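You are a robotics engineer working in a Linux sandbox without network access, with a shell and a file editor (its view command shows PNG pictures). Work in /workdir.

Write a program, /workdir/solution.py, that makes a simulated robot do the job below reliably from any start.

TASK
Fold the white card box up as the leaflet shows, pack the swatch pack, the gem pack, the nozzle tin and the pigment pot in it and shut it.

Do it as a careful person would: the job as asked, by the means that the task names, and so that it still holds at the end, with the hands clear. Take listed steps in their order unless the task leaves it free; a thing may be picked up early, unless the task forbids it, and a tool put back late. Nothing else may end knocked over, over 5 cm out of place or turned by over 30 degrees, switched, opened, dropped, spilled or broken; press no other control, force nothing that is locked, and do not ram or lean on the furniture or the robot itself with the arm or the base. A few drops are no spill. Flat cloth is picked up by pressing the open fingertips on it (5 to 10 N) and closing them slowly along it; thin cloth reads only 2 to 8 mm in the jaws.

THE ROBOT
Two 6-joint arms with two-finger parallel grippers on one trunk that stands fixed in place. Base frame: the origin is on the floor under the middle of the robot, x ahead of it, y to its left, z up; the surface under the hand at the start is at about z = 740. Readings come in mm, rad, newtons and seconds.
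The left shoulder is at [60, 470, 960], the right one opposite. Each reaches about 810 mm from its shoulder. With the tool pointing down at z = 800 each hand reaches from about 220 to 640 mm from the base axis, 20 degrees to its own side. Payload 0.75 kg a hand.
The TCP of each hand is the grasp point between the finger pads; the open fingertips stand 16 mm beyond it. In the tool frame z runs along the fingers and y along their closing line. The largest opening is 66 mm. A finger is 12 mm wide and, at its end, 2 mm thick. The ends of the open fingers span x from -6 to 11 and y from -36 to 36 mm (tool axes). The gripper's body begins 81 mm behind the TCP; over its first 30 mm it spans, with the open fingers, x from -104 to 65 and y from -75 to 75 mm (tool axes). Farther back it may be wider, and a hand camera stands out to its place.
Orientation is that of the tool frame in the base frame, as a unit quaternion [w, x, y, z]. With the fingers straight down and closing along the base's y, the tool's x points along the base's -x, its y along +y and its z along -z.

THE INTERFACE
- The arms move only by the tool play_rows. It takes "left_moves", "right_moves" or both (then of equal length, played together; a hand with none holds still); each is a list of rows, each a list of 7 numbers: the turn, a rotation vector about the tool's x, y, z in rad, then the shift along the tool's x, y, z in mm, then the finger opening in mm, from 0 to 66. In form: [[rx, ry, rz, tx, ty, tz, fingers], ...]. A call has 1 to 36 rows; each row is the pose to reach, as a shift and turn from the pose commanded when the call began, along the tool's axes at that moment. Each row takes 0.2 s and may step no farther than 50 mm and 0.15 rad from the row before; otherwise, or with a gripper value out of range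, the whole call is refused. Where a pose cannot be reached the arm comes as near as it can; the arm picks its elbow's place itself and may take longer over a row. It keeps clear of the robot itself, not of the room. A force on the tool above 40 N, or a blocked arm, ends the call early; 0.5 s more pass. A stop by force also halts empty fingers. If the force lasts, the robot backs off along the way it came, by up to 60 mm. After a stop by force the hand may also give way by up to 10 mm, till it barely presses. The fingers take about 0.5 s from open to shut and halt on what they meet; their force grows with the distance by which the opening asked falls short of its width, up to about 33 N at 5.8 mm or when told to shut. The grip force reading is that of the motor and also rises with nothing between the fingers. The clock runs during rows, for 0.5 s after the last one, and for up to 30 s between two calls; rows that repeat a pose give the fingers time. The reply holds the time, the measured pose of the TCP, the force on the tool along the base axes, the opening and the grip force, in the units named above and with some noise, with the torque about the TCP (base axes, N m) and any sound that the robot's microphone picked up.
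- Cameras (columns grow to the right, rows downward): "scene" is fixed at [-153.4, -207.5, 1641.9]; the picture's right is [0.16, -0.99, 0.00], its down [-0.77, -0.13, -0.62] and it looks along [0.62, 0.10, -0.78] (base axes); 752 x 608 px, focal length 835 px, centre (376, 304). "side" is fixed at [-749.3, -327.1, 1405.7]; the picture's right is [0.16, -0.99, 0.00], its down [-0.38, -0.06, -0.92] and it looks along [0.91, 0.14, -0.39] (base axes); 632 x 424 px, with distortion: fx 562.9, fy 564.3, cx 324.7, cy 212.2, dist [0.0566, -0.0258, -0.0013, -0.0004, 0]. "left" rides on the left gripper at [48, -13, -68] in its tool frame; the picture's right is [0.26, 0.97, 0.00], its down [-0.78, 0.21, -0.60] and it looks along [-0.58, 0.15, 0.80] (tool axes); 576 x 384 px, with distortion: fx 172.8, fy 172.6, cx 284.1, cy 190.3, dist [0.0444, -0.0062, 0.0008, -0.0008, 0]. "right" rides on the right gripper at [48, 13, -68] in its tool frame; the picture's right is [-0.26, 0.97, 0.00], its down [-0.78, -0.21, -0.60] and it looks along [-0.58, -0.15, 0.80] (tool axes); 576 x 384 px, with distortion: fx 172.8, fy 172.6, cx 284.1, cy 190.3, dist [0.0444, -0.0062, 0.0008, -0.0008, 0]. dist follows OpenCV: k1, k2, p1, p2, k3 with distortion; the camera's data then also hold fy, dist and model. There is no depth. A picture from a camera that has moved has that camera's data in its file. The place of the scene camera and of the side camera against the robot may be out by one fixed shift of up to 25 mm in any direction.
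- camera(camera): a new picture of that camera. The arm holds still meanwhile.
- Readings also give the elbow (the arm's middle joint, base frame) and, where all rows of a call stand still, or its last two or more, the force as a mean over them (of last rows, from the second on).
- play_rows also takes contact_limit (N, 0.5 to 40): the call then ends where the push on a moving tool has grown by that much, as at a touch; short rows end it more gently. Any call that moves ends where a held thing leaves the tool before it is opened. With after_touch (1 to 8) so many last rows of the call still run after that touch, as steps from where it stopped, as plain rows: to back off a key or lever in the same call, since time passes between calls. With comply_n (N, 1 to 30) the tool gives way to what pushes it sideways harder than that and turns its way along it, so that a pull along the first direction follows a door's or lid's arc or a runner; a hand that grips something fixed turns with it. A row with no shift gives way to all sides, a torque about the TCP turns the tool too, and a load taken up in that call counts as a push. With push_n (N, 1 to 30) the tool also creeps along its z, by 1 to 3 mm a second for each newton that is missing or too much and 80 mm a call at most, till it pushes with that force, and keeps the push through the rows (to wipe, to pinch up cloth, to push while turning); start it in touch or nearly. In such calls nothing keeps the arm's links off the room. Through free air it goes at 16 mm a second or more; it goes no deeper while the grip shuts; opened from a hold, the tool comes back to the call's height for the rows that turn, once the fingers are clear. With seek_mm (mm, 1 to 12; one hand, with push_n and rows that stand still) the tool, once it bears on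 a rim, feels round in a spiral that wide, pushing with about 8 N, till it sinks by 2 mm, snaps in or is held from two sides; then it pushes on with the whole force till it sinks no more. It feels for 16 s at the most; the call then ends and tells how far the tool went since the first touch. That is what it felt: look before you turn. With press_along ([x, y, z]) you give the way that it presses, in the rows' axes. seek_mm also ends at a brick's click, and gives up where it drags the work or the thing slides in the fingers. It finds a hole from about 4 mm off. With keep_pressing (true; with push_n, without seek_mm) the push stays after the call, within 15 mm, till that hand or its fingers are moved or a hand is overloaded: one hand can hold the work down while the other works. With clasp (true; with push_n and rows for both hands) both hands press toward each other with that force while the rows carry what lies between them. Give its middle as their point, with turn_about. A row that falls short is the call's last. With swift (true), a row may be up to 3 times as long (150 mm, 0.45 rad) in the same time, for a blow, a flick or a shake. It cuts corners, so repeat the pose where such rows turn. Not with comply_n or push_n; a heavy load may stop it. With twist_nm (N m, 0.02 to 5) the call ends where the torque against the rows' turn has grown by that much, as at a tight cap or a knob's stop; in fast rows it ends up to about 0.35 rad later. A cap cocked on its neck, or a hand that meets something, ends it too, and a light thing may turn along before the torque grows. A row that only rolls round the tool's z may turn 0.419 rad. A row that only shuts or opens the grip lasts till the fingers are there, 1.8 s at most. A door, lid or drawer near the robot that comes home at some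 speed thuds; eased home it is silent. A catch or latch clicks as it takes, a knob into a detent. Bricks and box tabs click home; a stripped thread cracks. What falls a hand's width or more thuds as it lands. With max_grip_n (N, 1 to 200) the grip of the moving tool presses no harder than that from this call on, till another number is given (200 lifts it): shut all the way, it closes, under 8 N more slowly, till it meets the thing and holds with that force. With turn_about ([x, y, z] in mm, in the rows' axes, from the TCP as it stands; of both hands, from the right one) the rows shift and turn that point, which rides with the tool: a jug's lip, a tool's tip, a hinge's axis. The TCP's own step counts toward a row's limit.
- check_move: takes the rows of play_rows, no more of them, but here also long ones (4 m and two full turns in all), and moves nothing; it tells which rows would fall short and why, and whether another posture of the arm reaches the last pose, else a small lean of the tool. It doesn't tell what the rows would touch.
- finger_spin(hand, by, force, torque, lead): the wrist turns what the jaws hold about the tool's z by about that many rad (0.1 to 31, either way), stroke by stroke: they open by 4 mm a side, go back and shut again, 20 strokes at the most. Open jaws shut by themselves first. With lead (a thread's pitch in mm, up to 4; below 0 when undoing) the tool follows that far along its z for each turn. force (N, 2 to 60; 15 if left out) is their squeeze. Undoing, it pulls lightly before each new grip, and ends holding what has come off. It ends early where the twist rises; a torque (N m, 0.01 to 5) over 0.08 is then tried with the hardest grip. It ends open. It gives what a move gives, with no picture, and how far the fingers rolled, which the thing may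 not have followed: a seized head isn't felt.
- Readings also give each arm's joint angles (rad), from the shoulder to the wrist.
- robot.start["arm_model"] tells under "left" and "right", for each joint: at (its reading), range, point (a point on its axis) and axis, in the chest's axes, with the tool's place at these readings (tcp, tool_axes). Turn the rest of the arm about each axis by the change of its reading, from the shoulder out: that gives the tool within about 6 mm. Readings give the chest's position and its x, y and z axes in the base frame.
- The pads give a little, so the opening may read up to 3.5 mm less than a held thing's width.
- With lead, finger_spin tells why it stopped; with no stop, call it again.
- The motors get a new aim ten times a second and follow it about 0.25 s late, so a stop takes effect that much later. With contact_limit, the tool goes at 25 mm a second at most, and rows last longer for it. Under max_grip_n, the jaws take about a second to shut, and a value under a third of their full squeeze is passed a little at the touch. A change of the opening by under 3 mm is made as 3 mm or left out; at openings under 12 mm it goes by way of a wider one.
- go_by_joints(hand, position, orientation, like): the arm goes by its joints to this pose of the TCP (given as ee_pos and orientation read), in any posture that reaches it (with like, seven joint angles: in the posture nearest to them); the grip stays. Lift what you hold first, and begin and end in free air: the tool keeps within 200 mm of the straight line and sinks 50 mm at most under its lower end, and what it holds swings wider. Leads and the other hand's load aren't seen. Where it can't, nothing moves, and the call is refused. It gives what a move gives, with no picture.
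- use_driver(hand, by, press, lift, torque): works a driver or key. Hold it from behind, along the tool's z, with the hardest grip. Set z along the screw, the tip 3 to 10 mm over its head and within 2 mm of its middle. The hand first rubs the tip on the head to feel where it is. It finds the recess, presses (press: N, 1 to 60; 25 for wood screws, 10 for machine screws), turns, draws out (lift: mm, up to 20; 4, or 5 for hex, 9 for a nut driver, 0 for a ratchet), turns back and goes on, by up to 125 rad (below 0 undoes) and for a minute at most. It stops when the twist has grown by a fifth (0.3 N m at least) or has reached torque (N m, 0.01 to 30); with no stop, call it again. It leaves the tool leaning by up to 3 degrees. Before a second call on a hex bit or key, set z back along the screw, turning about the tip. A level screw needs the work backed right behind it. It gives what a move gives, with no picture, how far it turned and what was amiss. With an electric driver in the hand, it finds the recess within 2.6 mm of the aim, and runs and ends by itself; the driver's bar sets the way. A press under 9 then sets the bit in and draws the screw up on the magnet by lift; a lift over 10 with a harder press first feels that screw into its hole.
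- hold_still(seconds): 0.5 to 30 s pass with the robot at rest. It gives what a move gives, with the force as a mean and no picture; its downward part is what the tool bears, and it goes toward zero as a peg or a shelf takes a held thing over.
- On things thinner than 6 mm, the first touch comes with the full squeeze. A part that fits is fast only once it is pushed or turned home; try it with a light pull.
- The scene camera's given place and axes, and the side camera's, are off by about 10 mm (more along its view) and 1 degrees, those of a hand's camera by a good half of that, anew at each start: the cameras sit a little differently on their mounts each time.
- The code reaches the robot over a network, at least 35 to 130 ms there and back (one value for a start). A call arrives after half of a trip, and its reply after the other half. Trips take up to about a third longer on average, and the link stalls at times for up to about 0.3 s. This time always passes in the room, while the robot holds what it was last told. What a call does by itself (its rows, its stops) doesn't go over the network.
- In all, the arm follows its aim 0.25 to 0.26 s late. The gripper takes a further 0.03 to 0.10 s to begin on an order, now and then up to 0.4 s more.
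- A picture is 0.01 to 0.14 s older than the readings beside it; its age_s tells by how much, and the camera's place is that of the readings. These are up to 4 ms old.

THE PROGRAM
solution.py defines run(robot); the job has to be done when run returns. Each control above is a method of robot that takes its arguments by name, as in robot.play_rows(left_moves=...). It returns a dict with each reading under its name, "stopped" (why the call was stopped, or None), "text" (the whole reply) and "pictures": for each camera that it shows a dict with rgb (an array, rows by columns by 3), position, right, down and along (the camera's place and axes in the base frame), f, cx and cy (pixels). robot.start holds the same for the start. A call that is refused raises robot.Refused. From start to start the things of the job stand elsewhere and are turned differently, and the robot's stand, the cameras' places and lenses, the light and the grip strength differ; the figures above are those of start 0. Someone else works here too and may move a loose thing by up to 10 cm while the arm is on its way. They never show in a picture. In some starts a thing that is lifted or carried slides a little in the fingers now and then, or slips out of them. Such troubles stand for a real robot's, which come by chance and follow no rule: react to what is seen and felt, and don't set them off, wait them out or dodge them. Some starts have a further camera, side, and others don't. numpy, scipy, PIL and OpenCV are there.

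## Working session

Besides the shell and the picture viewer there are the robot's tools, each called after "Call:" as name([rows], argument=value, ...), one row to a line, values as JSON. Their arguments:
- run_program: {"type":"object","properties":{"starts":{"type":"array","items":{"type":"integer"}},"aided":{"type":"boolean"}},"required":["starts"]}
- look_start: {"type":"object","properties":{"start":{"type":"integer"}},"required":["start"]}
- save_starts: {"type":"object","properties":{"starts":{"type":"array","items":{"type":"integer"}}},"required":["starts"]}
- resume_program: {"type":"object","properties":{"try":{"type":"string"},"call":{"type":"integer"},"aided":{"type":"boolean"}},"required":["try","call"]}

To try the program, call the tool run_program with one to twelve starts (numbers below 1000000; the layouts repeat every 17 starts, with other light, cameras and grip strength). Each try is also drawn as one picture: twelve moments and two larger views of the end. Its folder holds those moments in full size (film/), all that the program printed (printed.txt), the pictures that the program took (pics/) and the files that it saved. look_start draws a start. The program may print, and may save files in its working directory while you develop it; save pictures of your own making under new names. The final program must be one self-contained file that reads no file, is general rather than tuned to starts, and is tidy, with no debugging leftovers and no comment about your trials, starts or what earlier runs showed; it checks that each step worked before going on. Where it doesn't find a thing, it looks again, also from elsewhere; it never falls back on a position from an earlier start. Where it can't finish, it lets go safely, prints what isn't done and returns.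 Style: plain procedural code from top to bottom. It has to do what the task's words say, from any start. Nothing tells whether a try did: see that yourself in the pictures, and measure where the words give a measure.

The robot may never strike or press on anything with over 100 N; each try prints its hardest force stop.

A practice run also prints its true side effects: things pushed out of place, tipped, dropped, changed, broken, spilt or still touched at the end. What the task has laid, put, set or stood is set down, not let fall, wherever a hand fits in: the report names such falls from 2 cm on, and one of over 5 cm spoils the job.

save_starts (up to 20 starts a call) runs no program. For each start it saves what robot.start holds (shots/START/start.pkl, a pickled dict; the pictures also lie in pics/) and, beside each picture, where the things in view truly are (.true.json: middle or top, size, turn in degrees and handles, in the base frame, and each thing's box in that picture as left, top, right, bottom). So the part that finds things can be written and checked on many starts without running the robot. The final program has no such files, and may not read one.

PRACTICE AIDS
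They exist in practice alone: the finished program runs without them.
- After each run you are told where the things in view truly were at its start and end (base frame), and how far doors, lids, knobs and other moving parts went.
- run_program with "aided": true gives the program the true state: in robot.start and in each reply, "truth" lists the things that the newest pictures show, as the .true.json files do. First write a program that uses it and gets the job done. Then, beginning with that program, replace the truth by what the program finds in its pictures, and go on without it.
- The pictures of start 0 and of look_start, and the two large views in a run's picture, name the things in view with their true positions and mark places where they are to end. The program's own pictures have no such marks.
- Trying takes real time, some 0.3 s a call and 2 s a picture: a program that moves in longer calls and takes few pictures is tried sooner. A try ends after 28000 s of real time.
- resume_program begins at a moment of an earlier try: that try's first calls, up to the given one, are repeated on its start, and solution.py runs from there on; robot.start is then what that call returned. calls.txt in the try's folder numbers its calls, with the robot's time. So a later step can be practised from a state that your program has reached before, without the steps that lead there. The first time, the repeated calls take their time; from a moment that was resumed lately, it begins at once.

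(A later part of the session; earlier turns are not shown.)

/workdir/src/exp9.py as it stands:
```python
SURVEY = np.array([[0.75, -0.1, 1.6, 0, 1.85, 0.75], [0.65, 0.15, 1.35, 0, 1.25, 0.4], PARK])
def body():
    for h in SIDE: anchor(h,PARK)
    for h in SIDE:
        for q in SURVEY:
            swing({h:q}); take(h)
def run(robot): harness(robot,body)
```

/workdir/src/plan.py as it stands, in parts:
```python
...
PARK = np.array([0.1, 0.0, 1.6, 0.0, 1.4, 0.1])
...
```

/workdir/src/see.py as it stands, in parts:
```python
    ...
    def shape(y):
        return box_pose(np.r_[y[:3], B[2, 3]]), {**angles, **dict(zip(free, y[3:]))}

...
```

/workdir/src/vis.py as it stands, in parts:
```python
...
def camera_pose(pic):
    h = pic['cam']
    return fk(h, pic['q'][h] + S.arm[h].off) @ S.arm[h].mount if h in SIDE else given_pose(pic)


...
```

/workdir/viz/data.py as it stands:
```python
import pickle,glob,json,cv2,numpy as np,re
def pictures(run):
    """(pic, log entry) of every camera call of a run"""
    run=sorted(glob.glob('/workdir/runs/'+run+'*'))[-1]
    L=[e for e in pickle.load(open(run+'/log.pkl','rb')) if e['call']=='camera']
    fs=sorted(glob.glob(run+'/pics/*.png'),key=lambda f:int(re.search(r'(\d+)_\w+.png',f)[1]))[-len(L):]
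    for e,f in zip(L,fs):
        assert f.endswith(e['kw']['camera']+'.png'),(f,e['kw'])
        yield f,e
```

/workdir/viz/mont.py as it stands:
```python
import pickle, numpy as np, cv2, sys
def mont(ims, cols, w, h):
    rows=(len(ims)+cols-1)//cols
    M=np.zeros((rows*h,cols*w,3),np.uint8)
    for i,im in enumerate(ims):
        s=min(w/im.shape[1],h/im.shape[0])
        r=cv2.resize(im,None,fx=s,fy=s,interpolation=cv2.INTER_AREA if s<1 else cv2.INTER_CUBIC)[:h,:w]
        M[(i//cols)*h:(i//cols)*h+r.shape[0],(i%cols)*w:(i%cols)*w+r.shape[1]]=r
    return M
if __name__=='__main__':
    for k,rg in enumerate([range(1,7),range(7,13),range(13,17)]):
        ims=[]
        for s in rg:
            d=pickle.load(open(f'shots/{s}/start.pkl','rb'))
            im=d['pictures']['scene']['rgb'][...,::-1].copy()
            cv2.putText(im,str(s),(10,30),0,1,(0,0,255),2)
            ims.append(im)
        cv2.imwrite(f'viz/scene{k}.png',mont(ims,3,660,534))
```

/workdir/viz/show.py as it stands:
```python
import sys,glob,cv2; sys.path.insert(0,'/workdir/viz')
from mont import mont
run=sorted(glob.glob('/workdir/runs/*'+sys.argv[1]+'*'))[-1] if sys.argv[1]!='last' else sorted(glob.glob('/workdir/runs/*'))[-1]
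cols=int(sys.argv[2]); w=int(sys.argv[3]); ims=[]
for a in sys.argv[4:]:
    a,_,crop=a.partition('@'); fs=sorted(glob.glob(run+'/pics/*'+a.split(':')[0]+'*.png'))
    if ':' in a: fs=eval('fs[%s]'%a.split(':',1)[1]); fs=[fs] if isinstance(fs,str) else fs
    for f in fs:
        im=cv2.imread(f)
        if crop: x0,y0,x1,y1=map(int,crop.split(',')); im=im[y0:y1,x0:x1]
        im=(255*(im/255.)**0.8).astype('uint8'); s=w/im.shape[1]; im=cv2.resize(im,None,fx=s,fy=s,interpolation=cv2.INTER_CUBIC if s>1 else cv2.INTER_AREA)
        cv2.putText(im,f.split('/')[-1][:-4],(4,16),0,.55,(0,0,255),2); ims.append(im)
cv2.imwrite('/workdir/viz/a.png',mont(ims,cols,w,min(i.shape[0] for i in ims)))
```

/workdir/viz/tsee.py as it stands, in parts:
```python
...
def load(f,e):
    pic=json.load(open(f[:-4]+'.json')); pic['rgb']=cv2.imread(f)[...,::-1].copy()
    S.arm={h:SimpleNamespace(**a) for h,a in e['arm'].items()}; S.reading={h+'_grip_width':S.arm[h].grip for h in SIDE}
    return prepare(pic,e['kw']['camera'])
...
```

Call:
run_program(starts=[18,27,29,22,24,19])

```text
start 18: the program ran to its end; ended at 16 s after 14 calls; force stops 0; side effects: none; picture: runs/052_start18/film.png
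truly, at the start (base frame, mm): white card box middle [295.0, -124.0, 741.0], turned 122.0 degrees; swatch pack middle [549.0, 33.0, 750.0], turned -81.0 degrees; white card box inside top [294.0, -125.0, 743.0], turned 122.0 degrees; gem pack middle [694.0, 204.0, 750.0], turned -44.0 degrees; nozzle tin middle [624.0, 91.0, 750.0], turned 75.0 degrees; pigment pot middle [484.0, 101.0, 751.0], turned -91.0 degrees; white card box left side middle [356.0, -220.0, 741.0], turned to -0.0 degrees (shut 90.0, open 0.0); white card box front wall middle [383.0, -69.0, 741.0], turned to -0.0 degrees (shut 90.0, open 0.0); white card box back wall middle [208.0, -179.0, 741.0], turned to -0.0 degrees (shut 90.0, open 0.0); white card box left front ear middle [442.0, -165.0, 741.0], turned to -0.0 degrees (shut 90.0, open 0.0); white card box wall top middle [408.0, -53.0, 741.0], turned to -0.0 degrees (shut 90.0, open 0.0); white card box left back ear middle [269.0, -274.0, 741.0], turned to 0.0 degrees (shut 90.0, open 0.0); white card box right front ear middle [322.0, 26.0, 741.0], turned to -0.0 degrees (shut 90.0, open 0.0); white card box right side middle [235.0, -28.0, 741.0], turned to -0.0 degrees (shut 90.0, open 0.0); white card box inner wall middle [433.0, -38.0, 741.0], turned to -0.0 degrees (shut 90.0, open 0.0); white card box lid middle [125.0, -231.0, 741.0], turned to -0.0 degrees (shut 90.0, open 0.0)
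truly, at the end (base frame, mm): white card box middle [295.0, -124.0, 741.0], turned 122.0 degrees; swatch pack middle [549.0, 33.0, 750.0], turned -81.0 degrees; white card box inside top [294.0, -125.0, 743.0], turned 122.0 degrees; gem pack middle [694.0, 204.0, 750.0], turned -44.0 degrees; nozzle tin middle [624.0, 91.0, 750.0], turned 75.0 degrees; pigment pot middle [484.0, 101.0, 751.0], turned -91.0 degrees; box leaflet middle [564.0, -345.0, 873.0], turned -142.0 degrees; white card box left side middle [356.0, -220.0, 741.0], turned to -0.0 degrees (shut 90.0, open 0.0); white card box left back ear middle [269.0, -274.0, 741.0], turned to 0.0 degrees (shut 90.0, open 0.0); white card box left front ear middle [442.0, -165.0, 741.0], turned to -0.0 degrees (shut 90.0, open 0.0); white card box left lid wing middle [177.0, -320.0, 741.0], turned to 0.0 degrees (shut 90.0, open 0.0)
truly, parts that move: white card box left side turns from 90 (shut) to 0 (open) degrees: -0 at the start, -0 to -0 on the way, -0 at the end; white card box front wall turns from 90 (shut) to 0 (open) degrees: -0 at the start, -0 to -0 on the way, -0 at the end; white card box back wall turns from 90 (shut) to 0 (open) degrees: -0 at the start, -0 to -0 on the way, -0 at the end; white card box left front ear turns from 90 (shut) to 0 (open) degrees: -0 at the start, -0 to -0 on the way, -0 at the end; white card box wall top turns from 90 (shut) to 0 (open) degrees: -0 at the start, -0 to -0 on the way, -0 at the end; white card box left back ear turns from 90 (shut) to 0 (open) degrees: 0 at the start, 0 to 0 on the way, 0 at the end; white card box right front ear turns from 90 (shut) to 0 (open) degrees: -0 at the start, -0 to -0 on the way, -0 at the end; white card box right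 side turns from 90 (shut) to 0 (open) degrees: -0 at the start, -0 to -0 on the way, -0 at the end

start 27: the program ran to its end; ended at 15 s after 14 calls; force stops 0; side effects: none; picture: runs/052_start27/film.png
truly, at the start (base frame, mm): white card box middle [293.0, -180.0, 741.0], turned 111.0 degrees; swatch pack middle [448.0, 64.0, 750.0], turned -82.0 degrees; white card box inside top [291.0, -181.0, 743.0], turned 111.0 degrees; gem pack middle [567.0, 3.0, 750.0], turned 135.0 degrees; nozzle tin middle [646.0, -244.0, 750.0], turned -113.0 degrees; pigment pot middle [484.0, -5.0, 751.0], turned -135.0 degrees; white card box left front ear middle [429.0, -248.0, 741.0], turned to -0.0 degrees (shut 90.0, open 0.0); white card box left side middle [334.0, -286.0, 741.0], turned to -0.0 degrees (shut 90.0, open 0.0); white card box right front ear middle [347.0, -38.0, 741.0], turned to -0.0 degrees (shut 90.0, open 0.0); box leaflet middle [488.0, -539.0, 873.0], turned -127.0 degrees; white card box front wall middle [389.0, -143.0, 741.0], turned to -0.0 degrees (shut 90.0, open 0.0); white card box wall top middle [417.0, -132.0, 741.0], turned to -0.0 degrees (shut 90.0, open 0.0); white card box left back ear middle [238.0, -323.0, 741.0], turned to 0.0 degrees (shut 90.0, open 0.0); white card box inner wall middle [444.0, -121.0, 741.0], turned to -0.0 degrees (shut 90.0, open 0.0); white card box right side middle [251.0, -75.0, 741.0], turned to -0.0 degrees (shut 90.0, open 0.0); white card box back wall middle [196.0, -218.0, 741.0], turned to -0.0 degrees (shut 90.0, open 0.0)
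truly, at the end (base frame, mm): white card box middle [293.0, -180.0, 741.0], turned 111.0 degrees; swatch pack middle [448.0, 64.0, 750.0], turned -82.0 degrees; white card box inside top [291.0, -181.0, 743.0], turned 111.0 degrees; gem pack middle [567.0, 3.0, 750.0], turned 135.0 degrees; nozzle tin middle [646.0, -244.0, 750.0], turned -113.0 degrees; pigment pot middle [484.0, -5.0, 751.0], turned -135.0 degrees; box leaflet middle [488.0, -539.0, 873.0], turned -127.0 degrees; white card box left side middle [334.0, -286.0, 741.0], turned to -0.0 degrees (shut 90.0, open 0.0); white card box left front ear middle [429.0, -248.0, 741.0], turned to -0.0 degrees (shut 90.0, open 0.0); white card box left back ear middle [238.0, -323.0, 741.0], turned to 0.0 degrees (shut 90.0, open 0.0); white card box front wall middle [389.0, -143.0, 741.0], turned to -0.0 degrees (shut 90.0, open 0.0); white card box wall top middle [417.0, -132.0, 741.0], turned to -0.0 degrees (shut 90.0, open 0.0); white card box inner wall middle [444.0, -121.0, 741.0], turned to -0.0 degrees (shut 90.0, open 0.0); white card box left lid wing middle [139.0, -350.0, 741.0], turned to 0.0 degrees (shut 90.0, open 0.0)
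truly, parts that move: white card box left front ear turns from 90 (shut) to 0 (open) degrees: -0 at the start, -0 to -0 on the way, -0 at the end; white card box left side turns from 90 (shut) to 0 (open) degrees: -0 at the start, -0 to -0 on the way, -0 at the end; white card box right front ear turns from 90 (shut) to 0 (open) degrees: -0 at the start, -0 to -0 on the way, -0 at the end; white card box front wall turns from 90 (shut) to 0 (open) degrees: -0 at the start, -0 to -0 on the way, -0 at the end; white card box wall top turns from 90 (shut) to 0 (open) degrees: -0 at the start, -0 to -0 on the way, -0 at the end; white card box left back ear turns from 90 (shut) to 0 (open) degrees: 0 at the start, 0 to 0 on the way, 0 at the end; white card box inner wall turns from 90 (shut) to 0 (open) degrees: -0 at the start, -0 to -0 on the way, -0 at the end; white card box right side turns from 90 (shut) to 0 (open) degrees: -0 at the start, -0 to -0 on the way, -0 at the end

start 29: the program ran to its end; ended at 16 s after 14 calls; force stops 0; side effects: none; picture: runs/052_start29/film.png
truly, at the start (base frame, mm): white card box middle [286.0, -304.0, 741.0], turned 118.0 degrees; swatch pack middle [359.0, -69.0, 750.0], turned -8.0 degrees; white card box inside top [285.0, -305.0, 743.0], turned 118.0 degrees; gem pack middle [521.0, -199.0, 750.0], turned -26.0 degrees; nozzle tin middle [477.0, 36.0, 750.0], turned 62.0 degrees; pigment pot middle [424.0, 100.0, 751.0], turned -35.0 degrees; white card box front wall middle [378.0, -256.0, 741.0], turned to -0.0 degrees (shut 90.0, open 0.0); white card box left side middle [338.0, -404.0, 741.0], turned to -0.0 degrees (shut 90.0, open 0.0); white card box wall top middle [404.0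, -242.0, 741.0], turned to -0.0 degrees (shut 90.0, open 0.0); white card box left front ear middle [429.0, -357.0, 741.0], turned to -0.0 degrees (shut 90.0, open 0.0); white card box inner wall middle [430.0, -229.0, 741.0], turned to -0.0 degrees (shut 90.0, open 0.0); white card box right side middle [234.0, -204.0, 741.0], turned to -0.0 degrees (shut 90.0, open 0.0); white card box back wall middle [194.0, -352.0, 741.0], turned to -0.0 degrees (shut 90.0, open 0.0); white card box right front ear middle [325.0, -156.0, 741.0], turned to -0.0 degrees (shut 90.0, open 0.0); box leaflet middle [501.0, -502.0, 873.0], turned -149.0 degrees; white card box left back ear middle [247.0, -452.0, 741.0], turned to 0.0 degrees (shut 90.0, open 0.0)
truly, at the end (base frame, mm): white card box middle [286.0, -304.0, 741.0], turned 118.0 degrees; swatch pack middle [359.0, -69.0, 750.0], turned -8.0 degrees; white card box inside top [285.0, -305.0, 743.0], turned 118.0 degrees; gem pack middle [521.0, -199.0, 750.0], turned -26.0 degrees; nozzle tin middle [477.0, 36.0, 750.0], turned 62.0 degrees; pigment pot middle [424.0, 100.0, 751.0], turned -35.0 degrees; box leaflet middle [501.0, -502.0, 873.0], turned -149.0 degrees; white card box left front ear middle [429.0, -357.0, 741.0], turned to -0.0 degrees (shut 90.0, open 0.0); white card box left side middle [338.0, -404.0, 741.0], turned to -0.0 degrees (shut 90.0, open 0.0); white card box front wall middle [378.0, -256.0, 741.0], turned to -0.0 degrees (shut 90.0, open 0.0); white card box wall top middle [404.0, -242.0, 741.0], turned to -0.0 degrees (shut 90.0, open 0.0); white card box left back ear middle [247.0, -452.0, 741.0], turned to 0.0 degrees (shut 90.0, open 0.0); white card box inner wall middle [430.0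, -229.0, 741.0], turned to -0.0 degrees (shut 90.0, open 0.0); white card box back wall middle [194.0, -352.0, 741.0], turned to -0.0 degrees (shut 90.0, open 0.0); white card box left lid wing middle [152.0, -489.0, 741.0], turned to 0.0 degrees (shut 90.0, open 0.0); white card box right front ear middle [325.0, -156.0, 741.0], turned to -0.0 degrees (shut 90.0, open 0.0)
truly, parts that move: white card box front wall turns from 90 (shut) to 0 (open) degrees: -0 at the start, -0 to -0 on the way, -0 at the end; white card box left side turns from 90 (shut) to 0 (open) degrees: -0 at the start, -0 to -0 on the way, -0 at the end; white card box wall top turns from 90 (shut) to 0 (open) degrees: -0 at the start, -0 to -0 on the way, -0 at the end; white card box left front ear turns from 90 (shut) to 0 (open) degrees: -0 at the start, -0 to -0 on the way, -0 at the end; white card box inner wall turns from 90 (shut) to 0 (open) degrees: -0 at the start, -0 to -0 on the way, -0 at the end; white card box right side turns from 90 (shut) to 0 (open) degrees: -0 at the start, -0 to -0 on the way, -0 at the end; white card box back wall turns from 90 (shut) to 0 (open) degrees: -0 at the start, -0 to -0 on the way, -0 at the end; white card box right front ear turns from 90 (shut) to 0 (open) degrees: -0 at the start, -0 to -0 on the way, -0 at the end
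   ## 1 head pan, tilt [-0.178, 0.878]
   ## 2 head pan, tilt [-0.178, 0.878]
   ## 3 head pan, tilt [-0.178, 0.878]
   ## 5 head pan, tilt [-0.178, 0.878]
   ## 7 head pan, tilt [-0.178, 0.878]
   ## 9 head pan, tilt [-0.178, 0.878]
   ## 11 head pan, tilt [-0.178, 0.878]
   ## 13 head pan, tilt [-0.178, 0.878]

start 22: the program ran to its end; ended at 16 s after 14 calls; force stops 0; side effects: none; picture: runs/052_start22/film.png
truly, at the start (base frame, mm): white card box middle [487.0, -49.0, 741.0], turned -165.0 degrees; swatch pack middle [616.0, 344.0, 750.0], turned 20.0 degrees; white card box inside top [487.0, -51.0, 743.0], turned -165.0 degrees; gem pack middle [427.0, 211.0, 750.0], turned -109.0 degrees; nozzle tin middle [299.0, 229.0, 750.0], turned -21.0 degrees; pigment pot middle [395.0, 324.0, 751.0], turned -162.0 degrees; white card box right front ear middle [351.0, 20.0, 741.0], turned to -0.0 degrees (shut 90.0, open 0.0); white card box right side middle [378.0, -79.0, 741.0], turned to -0.0 degrees (shut 90.0, open 0.0); white card box front wall middle [460.0, 50.0, 741.0], turned to -0.0 degrees (shut 90.0, open 0.0); white card box wall top middle [452.0, 79.0, 741.0], turned to -0.0 degrees (shut 90.0, open 0.0); white card box inner wall middle [445.0, 108.0, 741.0], turned to -0.0 degrees (shut 90.0, open 0.0); white card box right back ear middle [404.0, -178.0, 741.0], turned to 0.0 degrees (shut 90.0, open 0.0); white card box back wall middle [514.0, -149.0, 741.0], turned to -0.0 degrees (shut 90.0, open 0.0); white card box left front ear middle [569.0, 79.0, 741.0], turned to -0.0 degrees (shut 90.0, open 0.0); white card box left side middle [596.0, -20.0, 741.0], turned to -0.0 degrees (shut 90.0, open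 0.0); white card box right lid wing middle [441.0, -273.0, 741.0], turned to 0.0 degrees (shut 90.0, open 0.0)
truly, at the end (base frame, mm): white card box middle [487.0, -49.0, 741.0], turned -165.0 degrees; swatch pack middle [616.0, 344.0, 750.0], turned 20.0 degrees; white card box inside top [487.0, -51.0, 743.0], turned -165.0 degrees; gem pack middle [427.0, 211.0, 750.0], turned -109.0 degrees; nozzle tin middle [299.0, 229.0, 750.0], turned -21.0 degrees; pigment pot middle [395.0, 324.0, 751.0], turned -162.0 degrees; white card box lid flap middle [564.0, -334.0, 741.0], turned to 0.0 degrees (shut 90.0, open 0.0); white card box right lid wing middle [441.0, -273.0, 741.0], turned to 0.0 degrees (shut 90.0, open 0.0); white card box lid middle [539.0, -244.0, 741.0], turned to 0.0 degrees (shut 90.0, open 0.0); white card box right back ear middle [404.0, -178.0, 741.0], turned to 0.0 degrees (shut 90.0, open 0.0); white card box left lid wing middle [639.0, -220.0, 741.0], turned to 0.0 degrees (shut 90.0, open 0.0); white card box back wall middle [514.0, -149.0, 741.0], turned to -0.0 degrees (shut 90.0, open 0.0); white card box inner wall middle [445.0, 108.0, 741.0], turned to -0.0 degrees (shut 90.0, open 0.0)
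truly, parts that move: white card box right front ear turns from 90 (shut) to 0 (open) degrees: -0 at the start, -0 to -0 on the way, -0 at the end; white card box right side turns from 90 (shut) to 0 (open) degrees: -0 at the start, -0 to -0 on the way, -0 at the end; white card box front wall turns from 90 (shut) to 0 (open) degrees: -0 at the start, -0 to -0 on the way, -0 at the end; white card box wall top turns from 90 (shut) to 0 (open) degrees: -0 at the start, -0 to -0 on the way, -0 at the end; white card box inner wall turns from 90 (shut) to 0 (open) degrees: -0 at the start, -0 to -0 on the way, -0 at the end; white card box right back ear turns from 90 (shut) to 0 (open) degrees: 0 at the start, 0 to 0 on the way, 0 at the end; white card box back wall turns from 90 (shut) to 0 (open) degrees: -0 at the start, -0 to -0 on the way, -0 at the end; white card box left front ear turns from 90 (shut) to 0 (open) degrees: -0 at the start, -0 to -0 on the way, -0 at the end

start 24: the program ran to its end; ended at 16 s after 14 calls; force stops 0; side effects: none; picture: runs/052_start24/film.png
truly, at the start (base frame, mm): white card box middle [454.0, -114.0, 741.0], turned -157.0 degrees; swatch pack middle [506.0, 229.0, 750.0], turned 52.0 degrees; white card box inside top [455.0, -116.0, 743.0], turned -157.0 degrees; gem pack middle [685.0, 221.0, 750.0], turned 151.0 degrees; nozzle tin middle [270.0, 106.0, 750.0], turned -109.0 degrees; pigment pot middle [320.0, 378.0, 751.0], turned -10.0 degrees; white card box right front ear middle [310.0, -65.0, 741.0], turned to -0.0 degrees (shut 90.0, open 0.0); white card box right side middle [350.0, -159.0, 741.0], turned to -0.0 degrees (shut 90.0, open 0.0); white card box front wall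 middle [414.0, -19.0, 741.0], turned to -0.0 degrees (shut 90.0, open 0.0); white card box wall top middle [402.0, 8.0, 741.0], turned to -0.0 degrees (shut 90.0, open 0.0); white card box inner wall middle [390.0, 35.0, 741.0], turned to -0.0 degrees (shut 90.0, open 0.0); white card box right back ear middle [391.0, -253.0, 741.0], turned to 0.0 degrees (shut 90.0, open 0.0); white card box back wall middle [495.0, -209.0, 741.0], turned to -0.0 degrees (shut 90.0, open 0.0); white card box left front ear middle [518.0, 24.0, 741.0], turned to -0.0 degrees (shut 90.0, open 0.0); white card box left side middle [558.0, -70.0, 741.0], turned to -0.0 degrees (shut 90.0, open 0.0)
truly, at the end (base frame, mm): white card box middle [454.0, -114.0, 741.0], turned -157.0 degrees; swatch pack middle [506.0, 229.0, 750.0], turned 52.0 degrees; white card box inside top [455.0, -116.0, 743.0], turned -157.0 degrees; gem pack middle [685.0, 221.0, 750.0], turned 151.0 degrees; nozzle tin middle [270.0, 106.0, 750.0], turned -109.0 degrees; pigment pot middle [320.0, 378.0, 751.0], turned -10.0 degrees; white card box right lid wing middle [441.0, -343.0, 741.0], turned to 0.0 degrees (shut 90.0, open 0.0); white card box lid flap middle [571.0, -385.0, 741.0], turned to 0.0 degrees (shut 90.0, open 0.0); white card box lid middle [534.0, -299.0, 741.0], turned to 0.0 degrees (shut 90.0, open 0.0); white card box right back ear middle [391.0, -253.0, 741.0], turned to 0.0 degrees (shut 90.0, open 0.0); white card box back wall middle [495.0, -209.0, 741.0], turned to -0.0 degrees (shut 90.0, open 0.0); white card box left lid wing middle [629.0, -262.0, 741.0], turned to 0.0 degrees (shut 90.0, open 0.0); white card box right side middle [350.0, -159.0, 741.0], turned to -0.0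 degrees (shut 90.0, open 0.0); white card box left back ear middle [599.0, -164.0, 741.0], turned to 0.0 degrees (shut 90.0, open 0.0)
truly, parts that move: white card box right front ear turns from 90 (shut) to 0 (open) degrees: -0 at the start, -0 to -0 on the way, -0 at the end; white card box right side turns from 90 (shut) to 0 (open) degrees: -0 at the start, -0 to -0 on the way, -0 at the end; white card box front wall turns from 90 (shut) to 0 (open) degrees: -0 at the start, -0 to -0 on the way, -0 at the end; white card box wall top turns from 90 (shut) to 0 (open) degrees: -0 at the start, -0 to -0 on the way, -0 at the end; white card box inner wall turns from 90 (shut) to 0 (open) degrees: -0 at the start, -0 to -0 on the way, -0 at the end; white card box right back ear turns from 90 (shut) to 0 (open) degrees: 0 at the start, 0 to 0 on the way, 0 at the end; white card box back wall turns from 90 (shut) to 0 (open) degrees: -0 at the start, -0 to -0 on the way, -0 at the end; white card box left front ear turns from 90 (shut) to 0 (open) degrees: -0 at the start, -0 to -0 on the way, -0 at the end

start 19: the program ran to its end; ended at 17 s after 14 calls; force stops 0; side effects: none; picture: runs/052_start19/film.png
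truly, at the start (base frame, mm): white card box middle [333.0, -16.0, 741.0], turned -174.0 degrees; swatch pack middle [479.0, 303.0, 750.0], turned 127.0 degrees; white card box inside top [334.0, -17.0, 743.0], turned -174.0 degrees; gem pack middle [392.0, 244.0, 750.0], turned 106.0 degrees; nozzle tin middle [434.0, 425.0, 750.0], turned 4.0 degrees; pigment pot middle [266.0, 395.0, 751.0], turned -124.0 degrees; white card box front wall middle [324.0, 87.0, 741.0], turned to -0.0 degrees (shut 90.0, open 0.0); white card box right side middle [221.0, -26.0, 741.0], turned to -0.0 degrees (shut 90.0, open 0.0); white card box right front ear middle [211.0, 76.0, 741.0], turned to -0.0 degrees (shut 90.0, open 0.0); white card box wall top middle [321.0, 117.0, 741.0], turned to -0.0 degrees (shut 90.0, open 0.0); white card box inner wall middle [318.0, 146.0, 741.0], turned to -0.0 degrees (shut 90.0, open 0.0); white card box back wall middle [343.0, -118.0, 741.0], turned to -0.0 degrees (shut 90.0, open 0.0); white card box right back ear middle [231.0, -128.0, 741.0], turned to 0.0 degrees (shut 90.0, open 0.0); white card box left side middle [446.0, -5.0, 741.0], turned to -0.0 degrees (shut 90.0, open 0.0); white card box left front ear middle [436.0, 97.0, 741.0], turned to -0.0 degrees (shut 90.0, open 0.0); white card box left back ear middle [456.0, -107.0, 741.0], turned to 0.0 degrees (shut 90.0, open 0.0)
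truly, at the end (base frame, mm): white card box middle [333.0, -16.0, 741.0], turned -174.0 degrees; swatch pack middle [479.0, 303.0, 750.0], turned 127.0 degrees; white card box inside top [334.0, -17.0, 743.0], turned -174.0 degrees; gem pack middle [392.0, 244.0, 750.0], turned 106.0 degrees; nozzle tin middle [434.0, 425.0, 750.0], turned 4.0 degrees; pigment pot middle [266.0, 395.0, 751.0], turned -124.0 degrees; white card box lid flap middle [362.0, -309.0, 741.0], turned to 0.0 degrees (shut 90.0, open 0.0); white card box left lid wing middle [455.0, -209.0, 741.0], turned to 0.0 degrees (shut 90.0, open 0.0); white card box lid middle [353.0, -216.0, 741.0], turned to 0.0 degrees (shut 90.0, open 0.0); white card box right lid wing middle [251.0, -229.0, 741.0], turned to 0.0 degrees (shut 90.0, open 0.0); white card box inner wall middle [318.0, 146.0, 741.0], turned to -0.0 degrees (shut 90.0, open 0.0)
truly, parts that move: white card box front wall turns from 90 (shut) to 0 (open) degrees: -0 at the start, -0 to -0 on the way, -0 at the end; white card box right side turns from 90 (shut) to 0 (open) degrees: -0 at the start, -0 to -0 on the way, -0 at the end; white card box right front ear turns from 90 (shut) to 0 (open) degrees: -0 at the start, -0 to -0 on the way, -0 at the end; white card box wall top turns from 90 (shut) to 0 (open) degrees: -0 at the start, -0 to -0 on the way, -0 at the end; white card box inner wall turns from 90 (shut) to 0 (open) degrees: -0 at the start, -0 to -0 on the way, -0 at the end; white card box back wall turns from 90 (shut) to 0 (open) degrees: -0 at the start, -0 to -0 on the way, -0 at the end; white card box right back ear turns from 90 (shut) to 0 (open) degrees: 0 at the start, 0 to 0 on the way, 0 at the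 end; white card box left side turns from 90 (shut) to 0 (open) degrees: -0 at the start, -0 to -0 on the way, -0 at the end
```

```bash
cd /workdir && ls runs | tail -7
python3 viz/show.py 052_start29 3 576 'left:1:' 'right:1:'; cp viz/a.png viz/b.png; python3 viz/show.py 052_start27 3 576 'left:1:' 'right:1:'; python3 -c "
import cv2,numpy as np
cv2.imwrite('/workdir/viz/a.png',cv2.resize(np.r_[cv2.imread('/workdir/viz/b.png'),cv2.imread('/workdir/viz/a.png')],None,fx=.8,fy=.8,interpolation=3))"
```

```text
051_start8
052_start18
052_start19
052_start22
052_start24
052_start27
052_start29
```

View /workdir/viz/a.png

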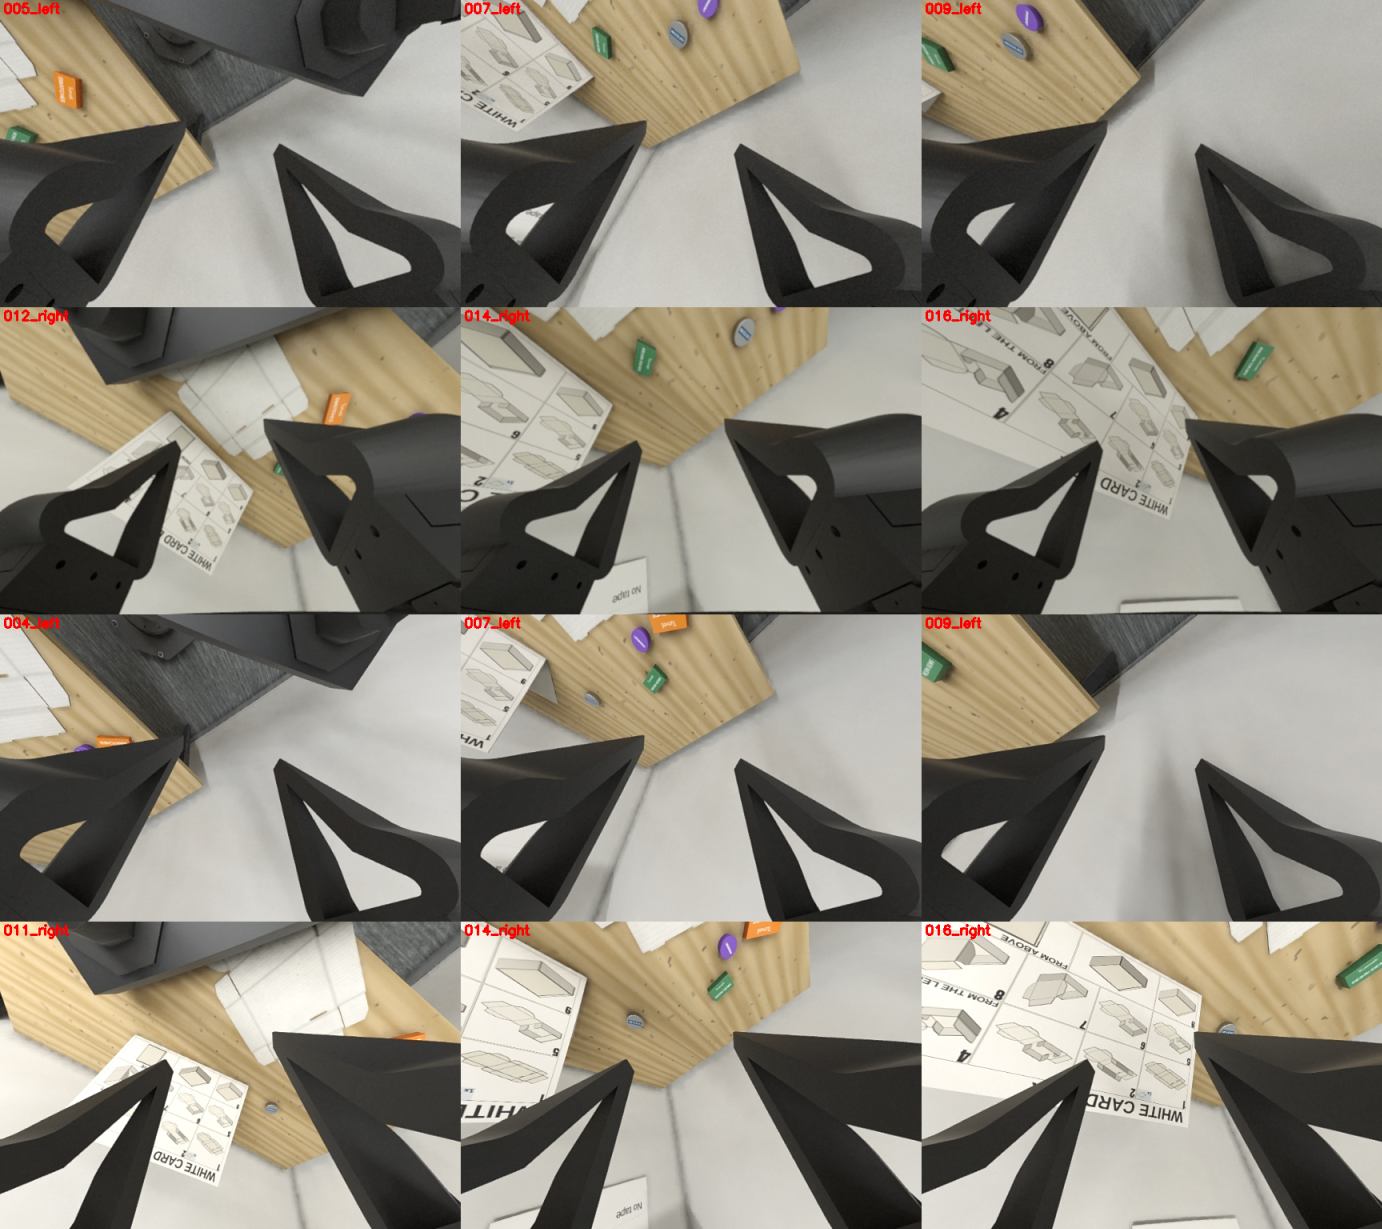

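```bash
cd /workdir && cat > /tmp/a.py <<'E'
import sys; sys.path.insert(0,'/workdir/viz')
exec(open('/workdir/viz/tsee.py').read().split("if __name__")[0])
def back(pic,uv,z):
    C=camera_pose(pic); K=np.array([[pic['f'],0,pic['cx']],[0,pic['fy'],pic['cy']],[0,0,1]])
    n=cv2.undistortPoints(np.array(uv,float).reshape(-1,1,2),K,np.array(pic['dist']))[:,0]; d=np.c_[n,np.ones(len(n))]@C[:3,:3].T
    return C[:3,3]+d*((z-C[2,3])/d[:,2:])
for run,floor,edge,k in (('052_start27',[(245,148),(385,62)],[(192,200),(253,214),(160,258)],0),('052_start29',[(250,158),(385,80)],[(228,152),(267,208),(190,245)],0)):
    P=[load(f,e) for f,e in pictures(run)]
    print(run,'floor line',back(P[0],floor,0)[:,:2].round().tolist(),'table corner/edge',back(P[0],edge,740)[:,:2].round().tolist())
    print('   left end',back(P[1],[(392,98),(235,190)] if '27' in run else [(423,92),(238,186)],740)[:,:2].round().tolist())
E
python3 /tmp/a.py; python3 - <<'E'
import pickle,cv2,sys; sys.path.insert(0,'/workdir/viz')
from mont import mont
ims=[]
for n in (12,10,1,4,14,17,29,27,18,21,31,34):
    st=pickle.load(open('/workdir/shots/%d/start.pkl'%n,'rb'))
    if 'side' in st['pictures']:
        im=st['pictures']['side']['rgb'][...,::-1].copy(); cv2.putText(im,str(n),(10,30),0,1,(0,0,255),2); ims.append(im)
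cv2.imwrite('/workdir/viz/a.png',mont(ims[:6],3,500,335))
E
```

```text
052_start27 floor line [[567.0, 284.0], [-94.0, 1013.0]] table corner/edge [[518.0, 151.0], [547.0, 313.0], [736.0, 68.0]]
   left end [[561.0, 315.0], [1018.0, -152.0]]
052_start29 floor line [[637.0, 327.0], [-11.0, 1062.0]] table corner/edge [[376.0, 227.0], [525.0, 352.0], [687.0, 148.0]]
   left end [[542.0, 359.0], [971.0, -127.0]]
```

View /workdir/viz/a.png

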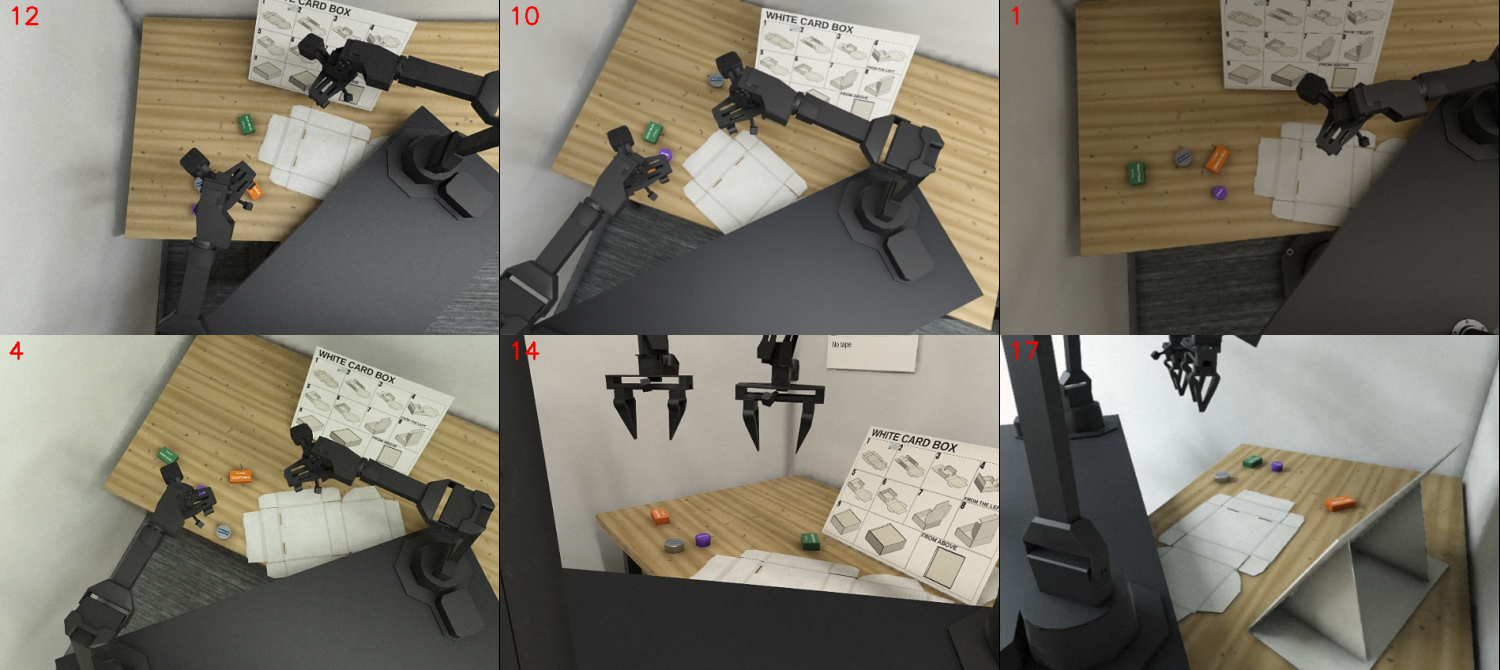

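```bash
cd /workdir && python3 - <<'E'
import pickle,numpy as np
np.set_printoptions(precision=0,suppress=True)
for n in (18,27,29,22,24,19):
    L=pickle.load(open('runs/052_start%d/log.pkl'%n,'rb'))
    print(n,[(e['n'],((e['arm']['left']['q']-e['arm']['left']['aim'])*1000),np.array(e['r'].get('left_wrist_force',[0]))) for e in L if e['n'] in (2,9)])
E
python3 viz/show.py 052_start27 2 700 009_left; ls runs/052_start27/film | head -3; python3 - <<'E'
import cv2,glob,numpy as np
fs=sorted(glob.glob('/workdir/runs/052_start27/film/*')); a=cv2.imread(fs[-1]); b=cv2.imread(sorted(glob.glob('/workdir/runs/052_start29/film/*'))[-1])
print(a.shape); cv2.imwrite('/workdir/viz/a.png',np.concatenate([cv2.resize(x,(700,int(700*a.shape[0]/a.shape[1]))) for x in (a,b)],1))
E
```

```text
18 [(2, array([ 5., 19., -7., -2.,  2.,  5.]), array([ 6., -0.,  1.])), (9, array([ 3.,  4., -1., -2., -3.,  1.]), array([6., 0., 1.]))]
27 [(2, array([  5.,  20., -10.,  -3.,   4.,   3.]), array([ 6., -1.,  2.])), (9, array([  4.,   8.,   4.,   2., -11.,   1.]), array([ 5., -1.,  1.]))]
29 [(2, array([ 129.,   15.,  -13.,   12.,    8., -100.]), array([ -1., -26.,   3.])), (9, array([ 113.,  -20.,    2.,   12.,   -7., -116.]), array([ -4., -26.,   5.]))]
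22 [(2, array([ 1., 17.,  0.,  0.,  5., -2.]), array([ 4., -1.,  0.])), (9, array([-4., -2.,  7., -0., -7., -4.]), array([ 5., -1.,  1.]))]
24 [(2, array([ 3., 17.,  9.,  3., -0.,  8.]), array([ 0., -1., -2.])), (9, array([  0.,  -3.,  14.,  -1., -15.,  -1.]), array([ 3., -1.,  1.]))]
19 [(2, array([ -2., -17.,  11.,  -2.,  -4.,  -4.]), array([-3.,  0., -2.])), (9, array([ 1.,  3., -3., -2.,  1., -6.]), array([ 5., -1.,  1.]))]
00_0s.png
01_0s.png
02_7s.png
(400, 640, 3)
```

View /workdir/viz/a.png

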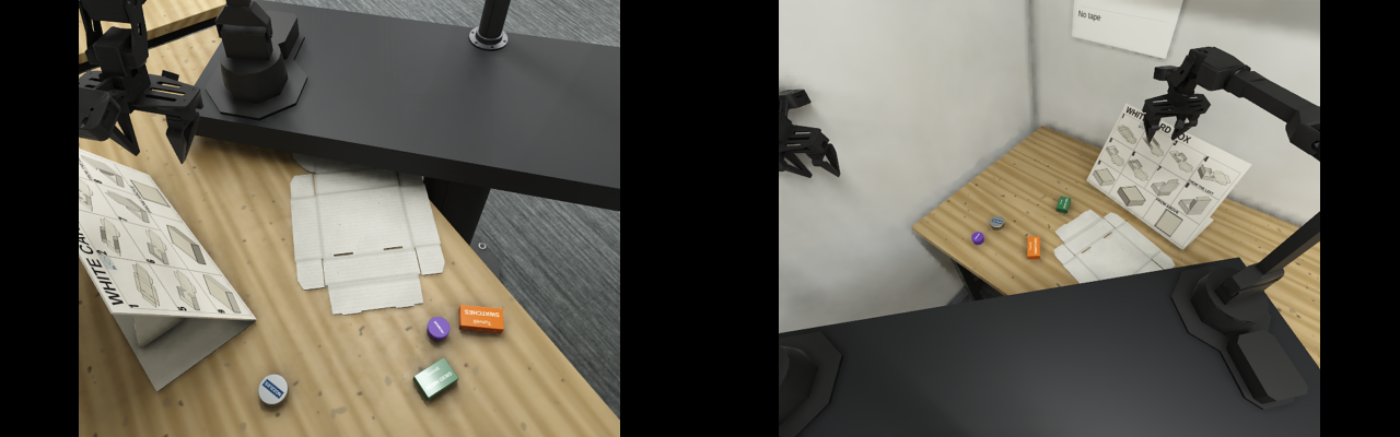

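```bash
cd /workdir
for d in runs/052*; do echo $d $(stat -c %y $d/pics/* | sort | sed -n '1p;$p' | cut -c12-19) $(stat -c %y $d/printed.txt | cut -c12-19); done; grep -c . runs/052_start29/calls.txt; head -5 runs/052_start29/calls.txt | cut -c1-200
```

```text
runs/052_start18 00:00:00 00:00:00 12:14:57
runs/052_start19 00:00:00 00:00:00 12:15:07
runs/052_start22 00:00:00 00:00:00 12:15:07
runs/052_start24 00:00:00 00:00:00 12:14:58
runs/052_start27 00:00:00 00:00:00 12:14:57
runs/052_start29 00:00:00 00:00:00 12:15:09
14
1 2.3 s go_by_joints
2 3.6 s go_by_joints
3 5.6 s play_rows
4 5.7 s camera
5 7.6 s play_rows
```

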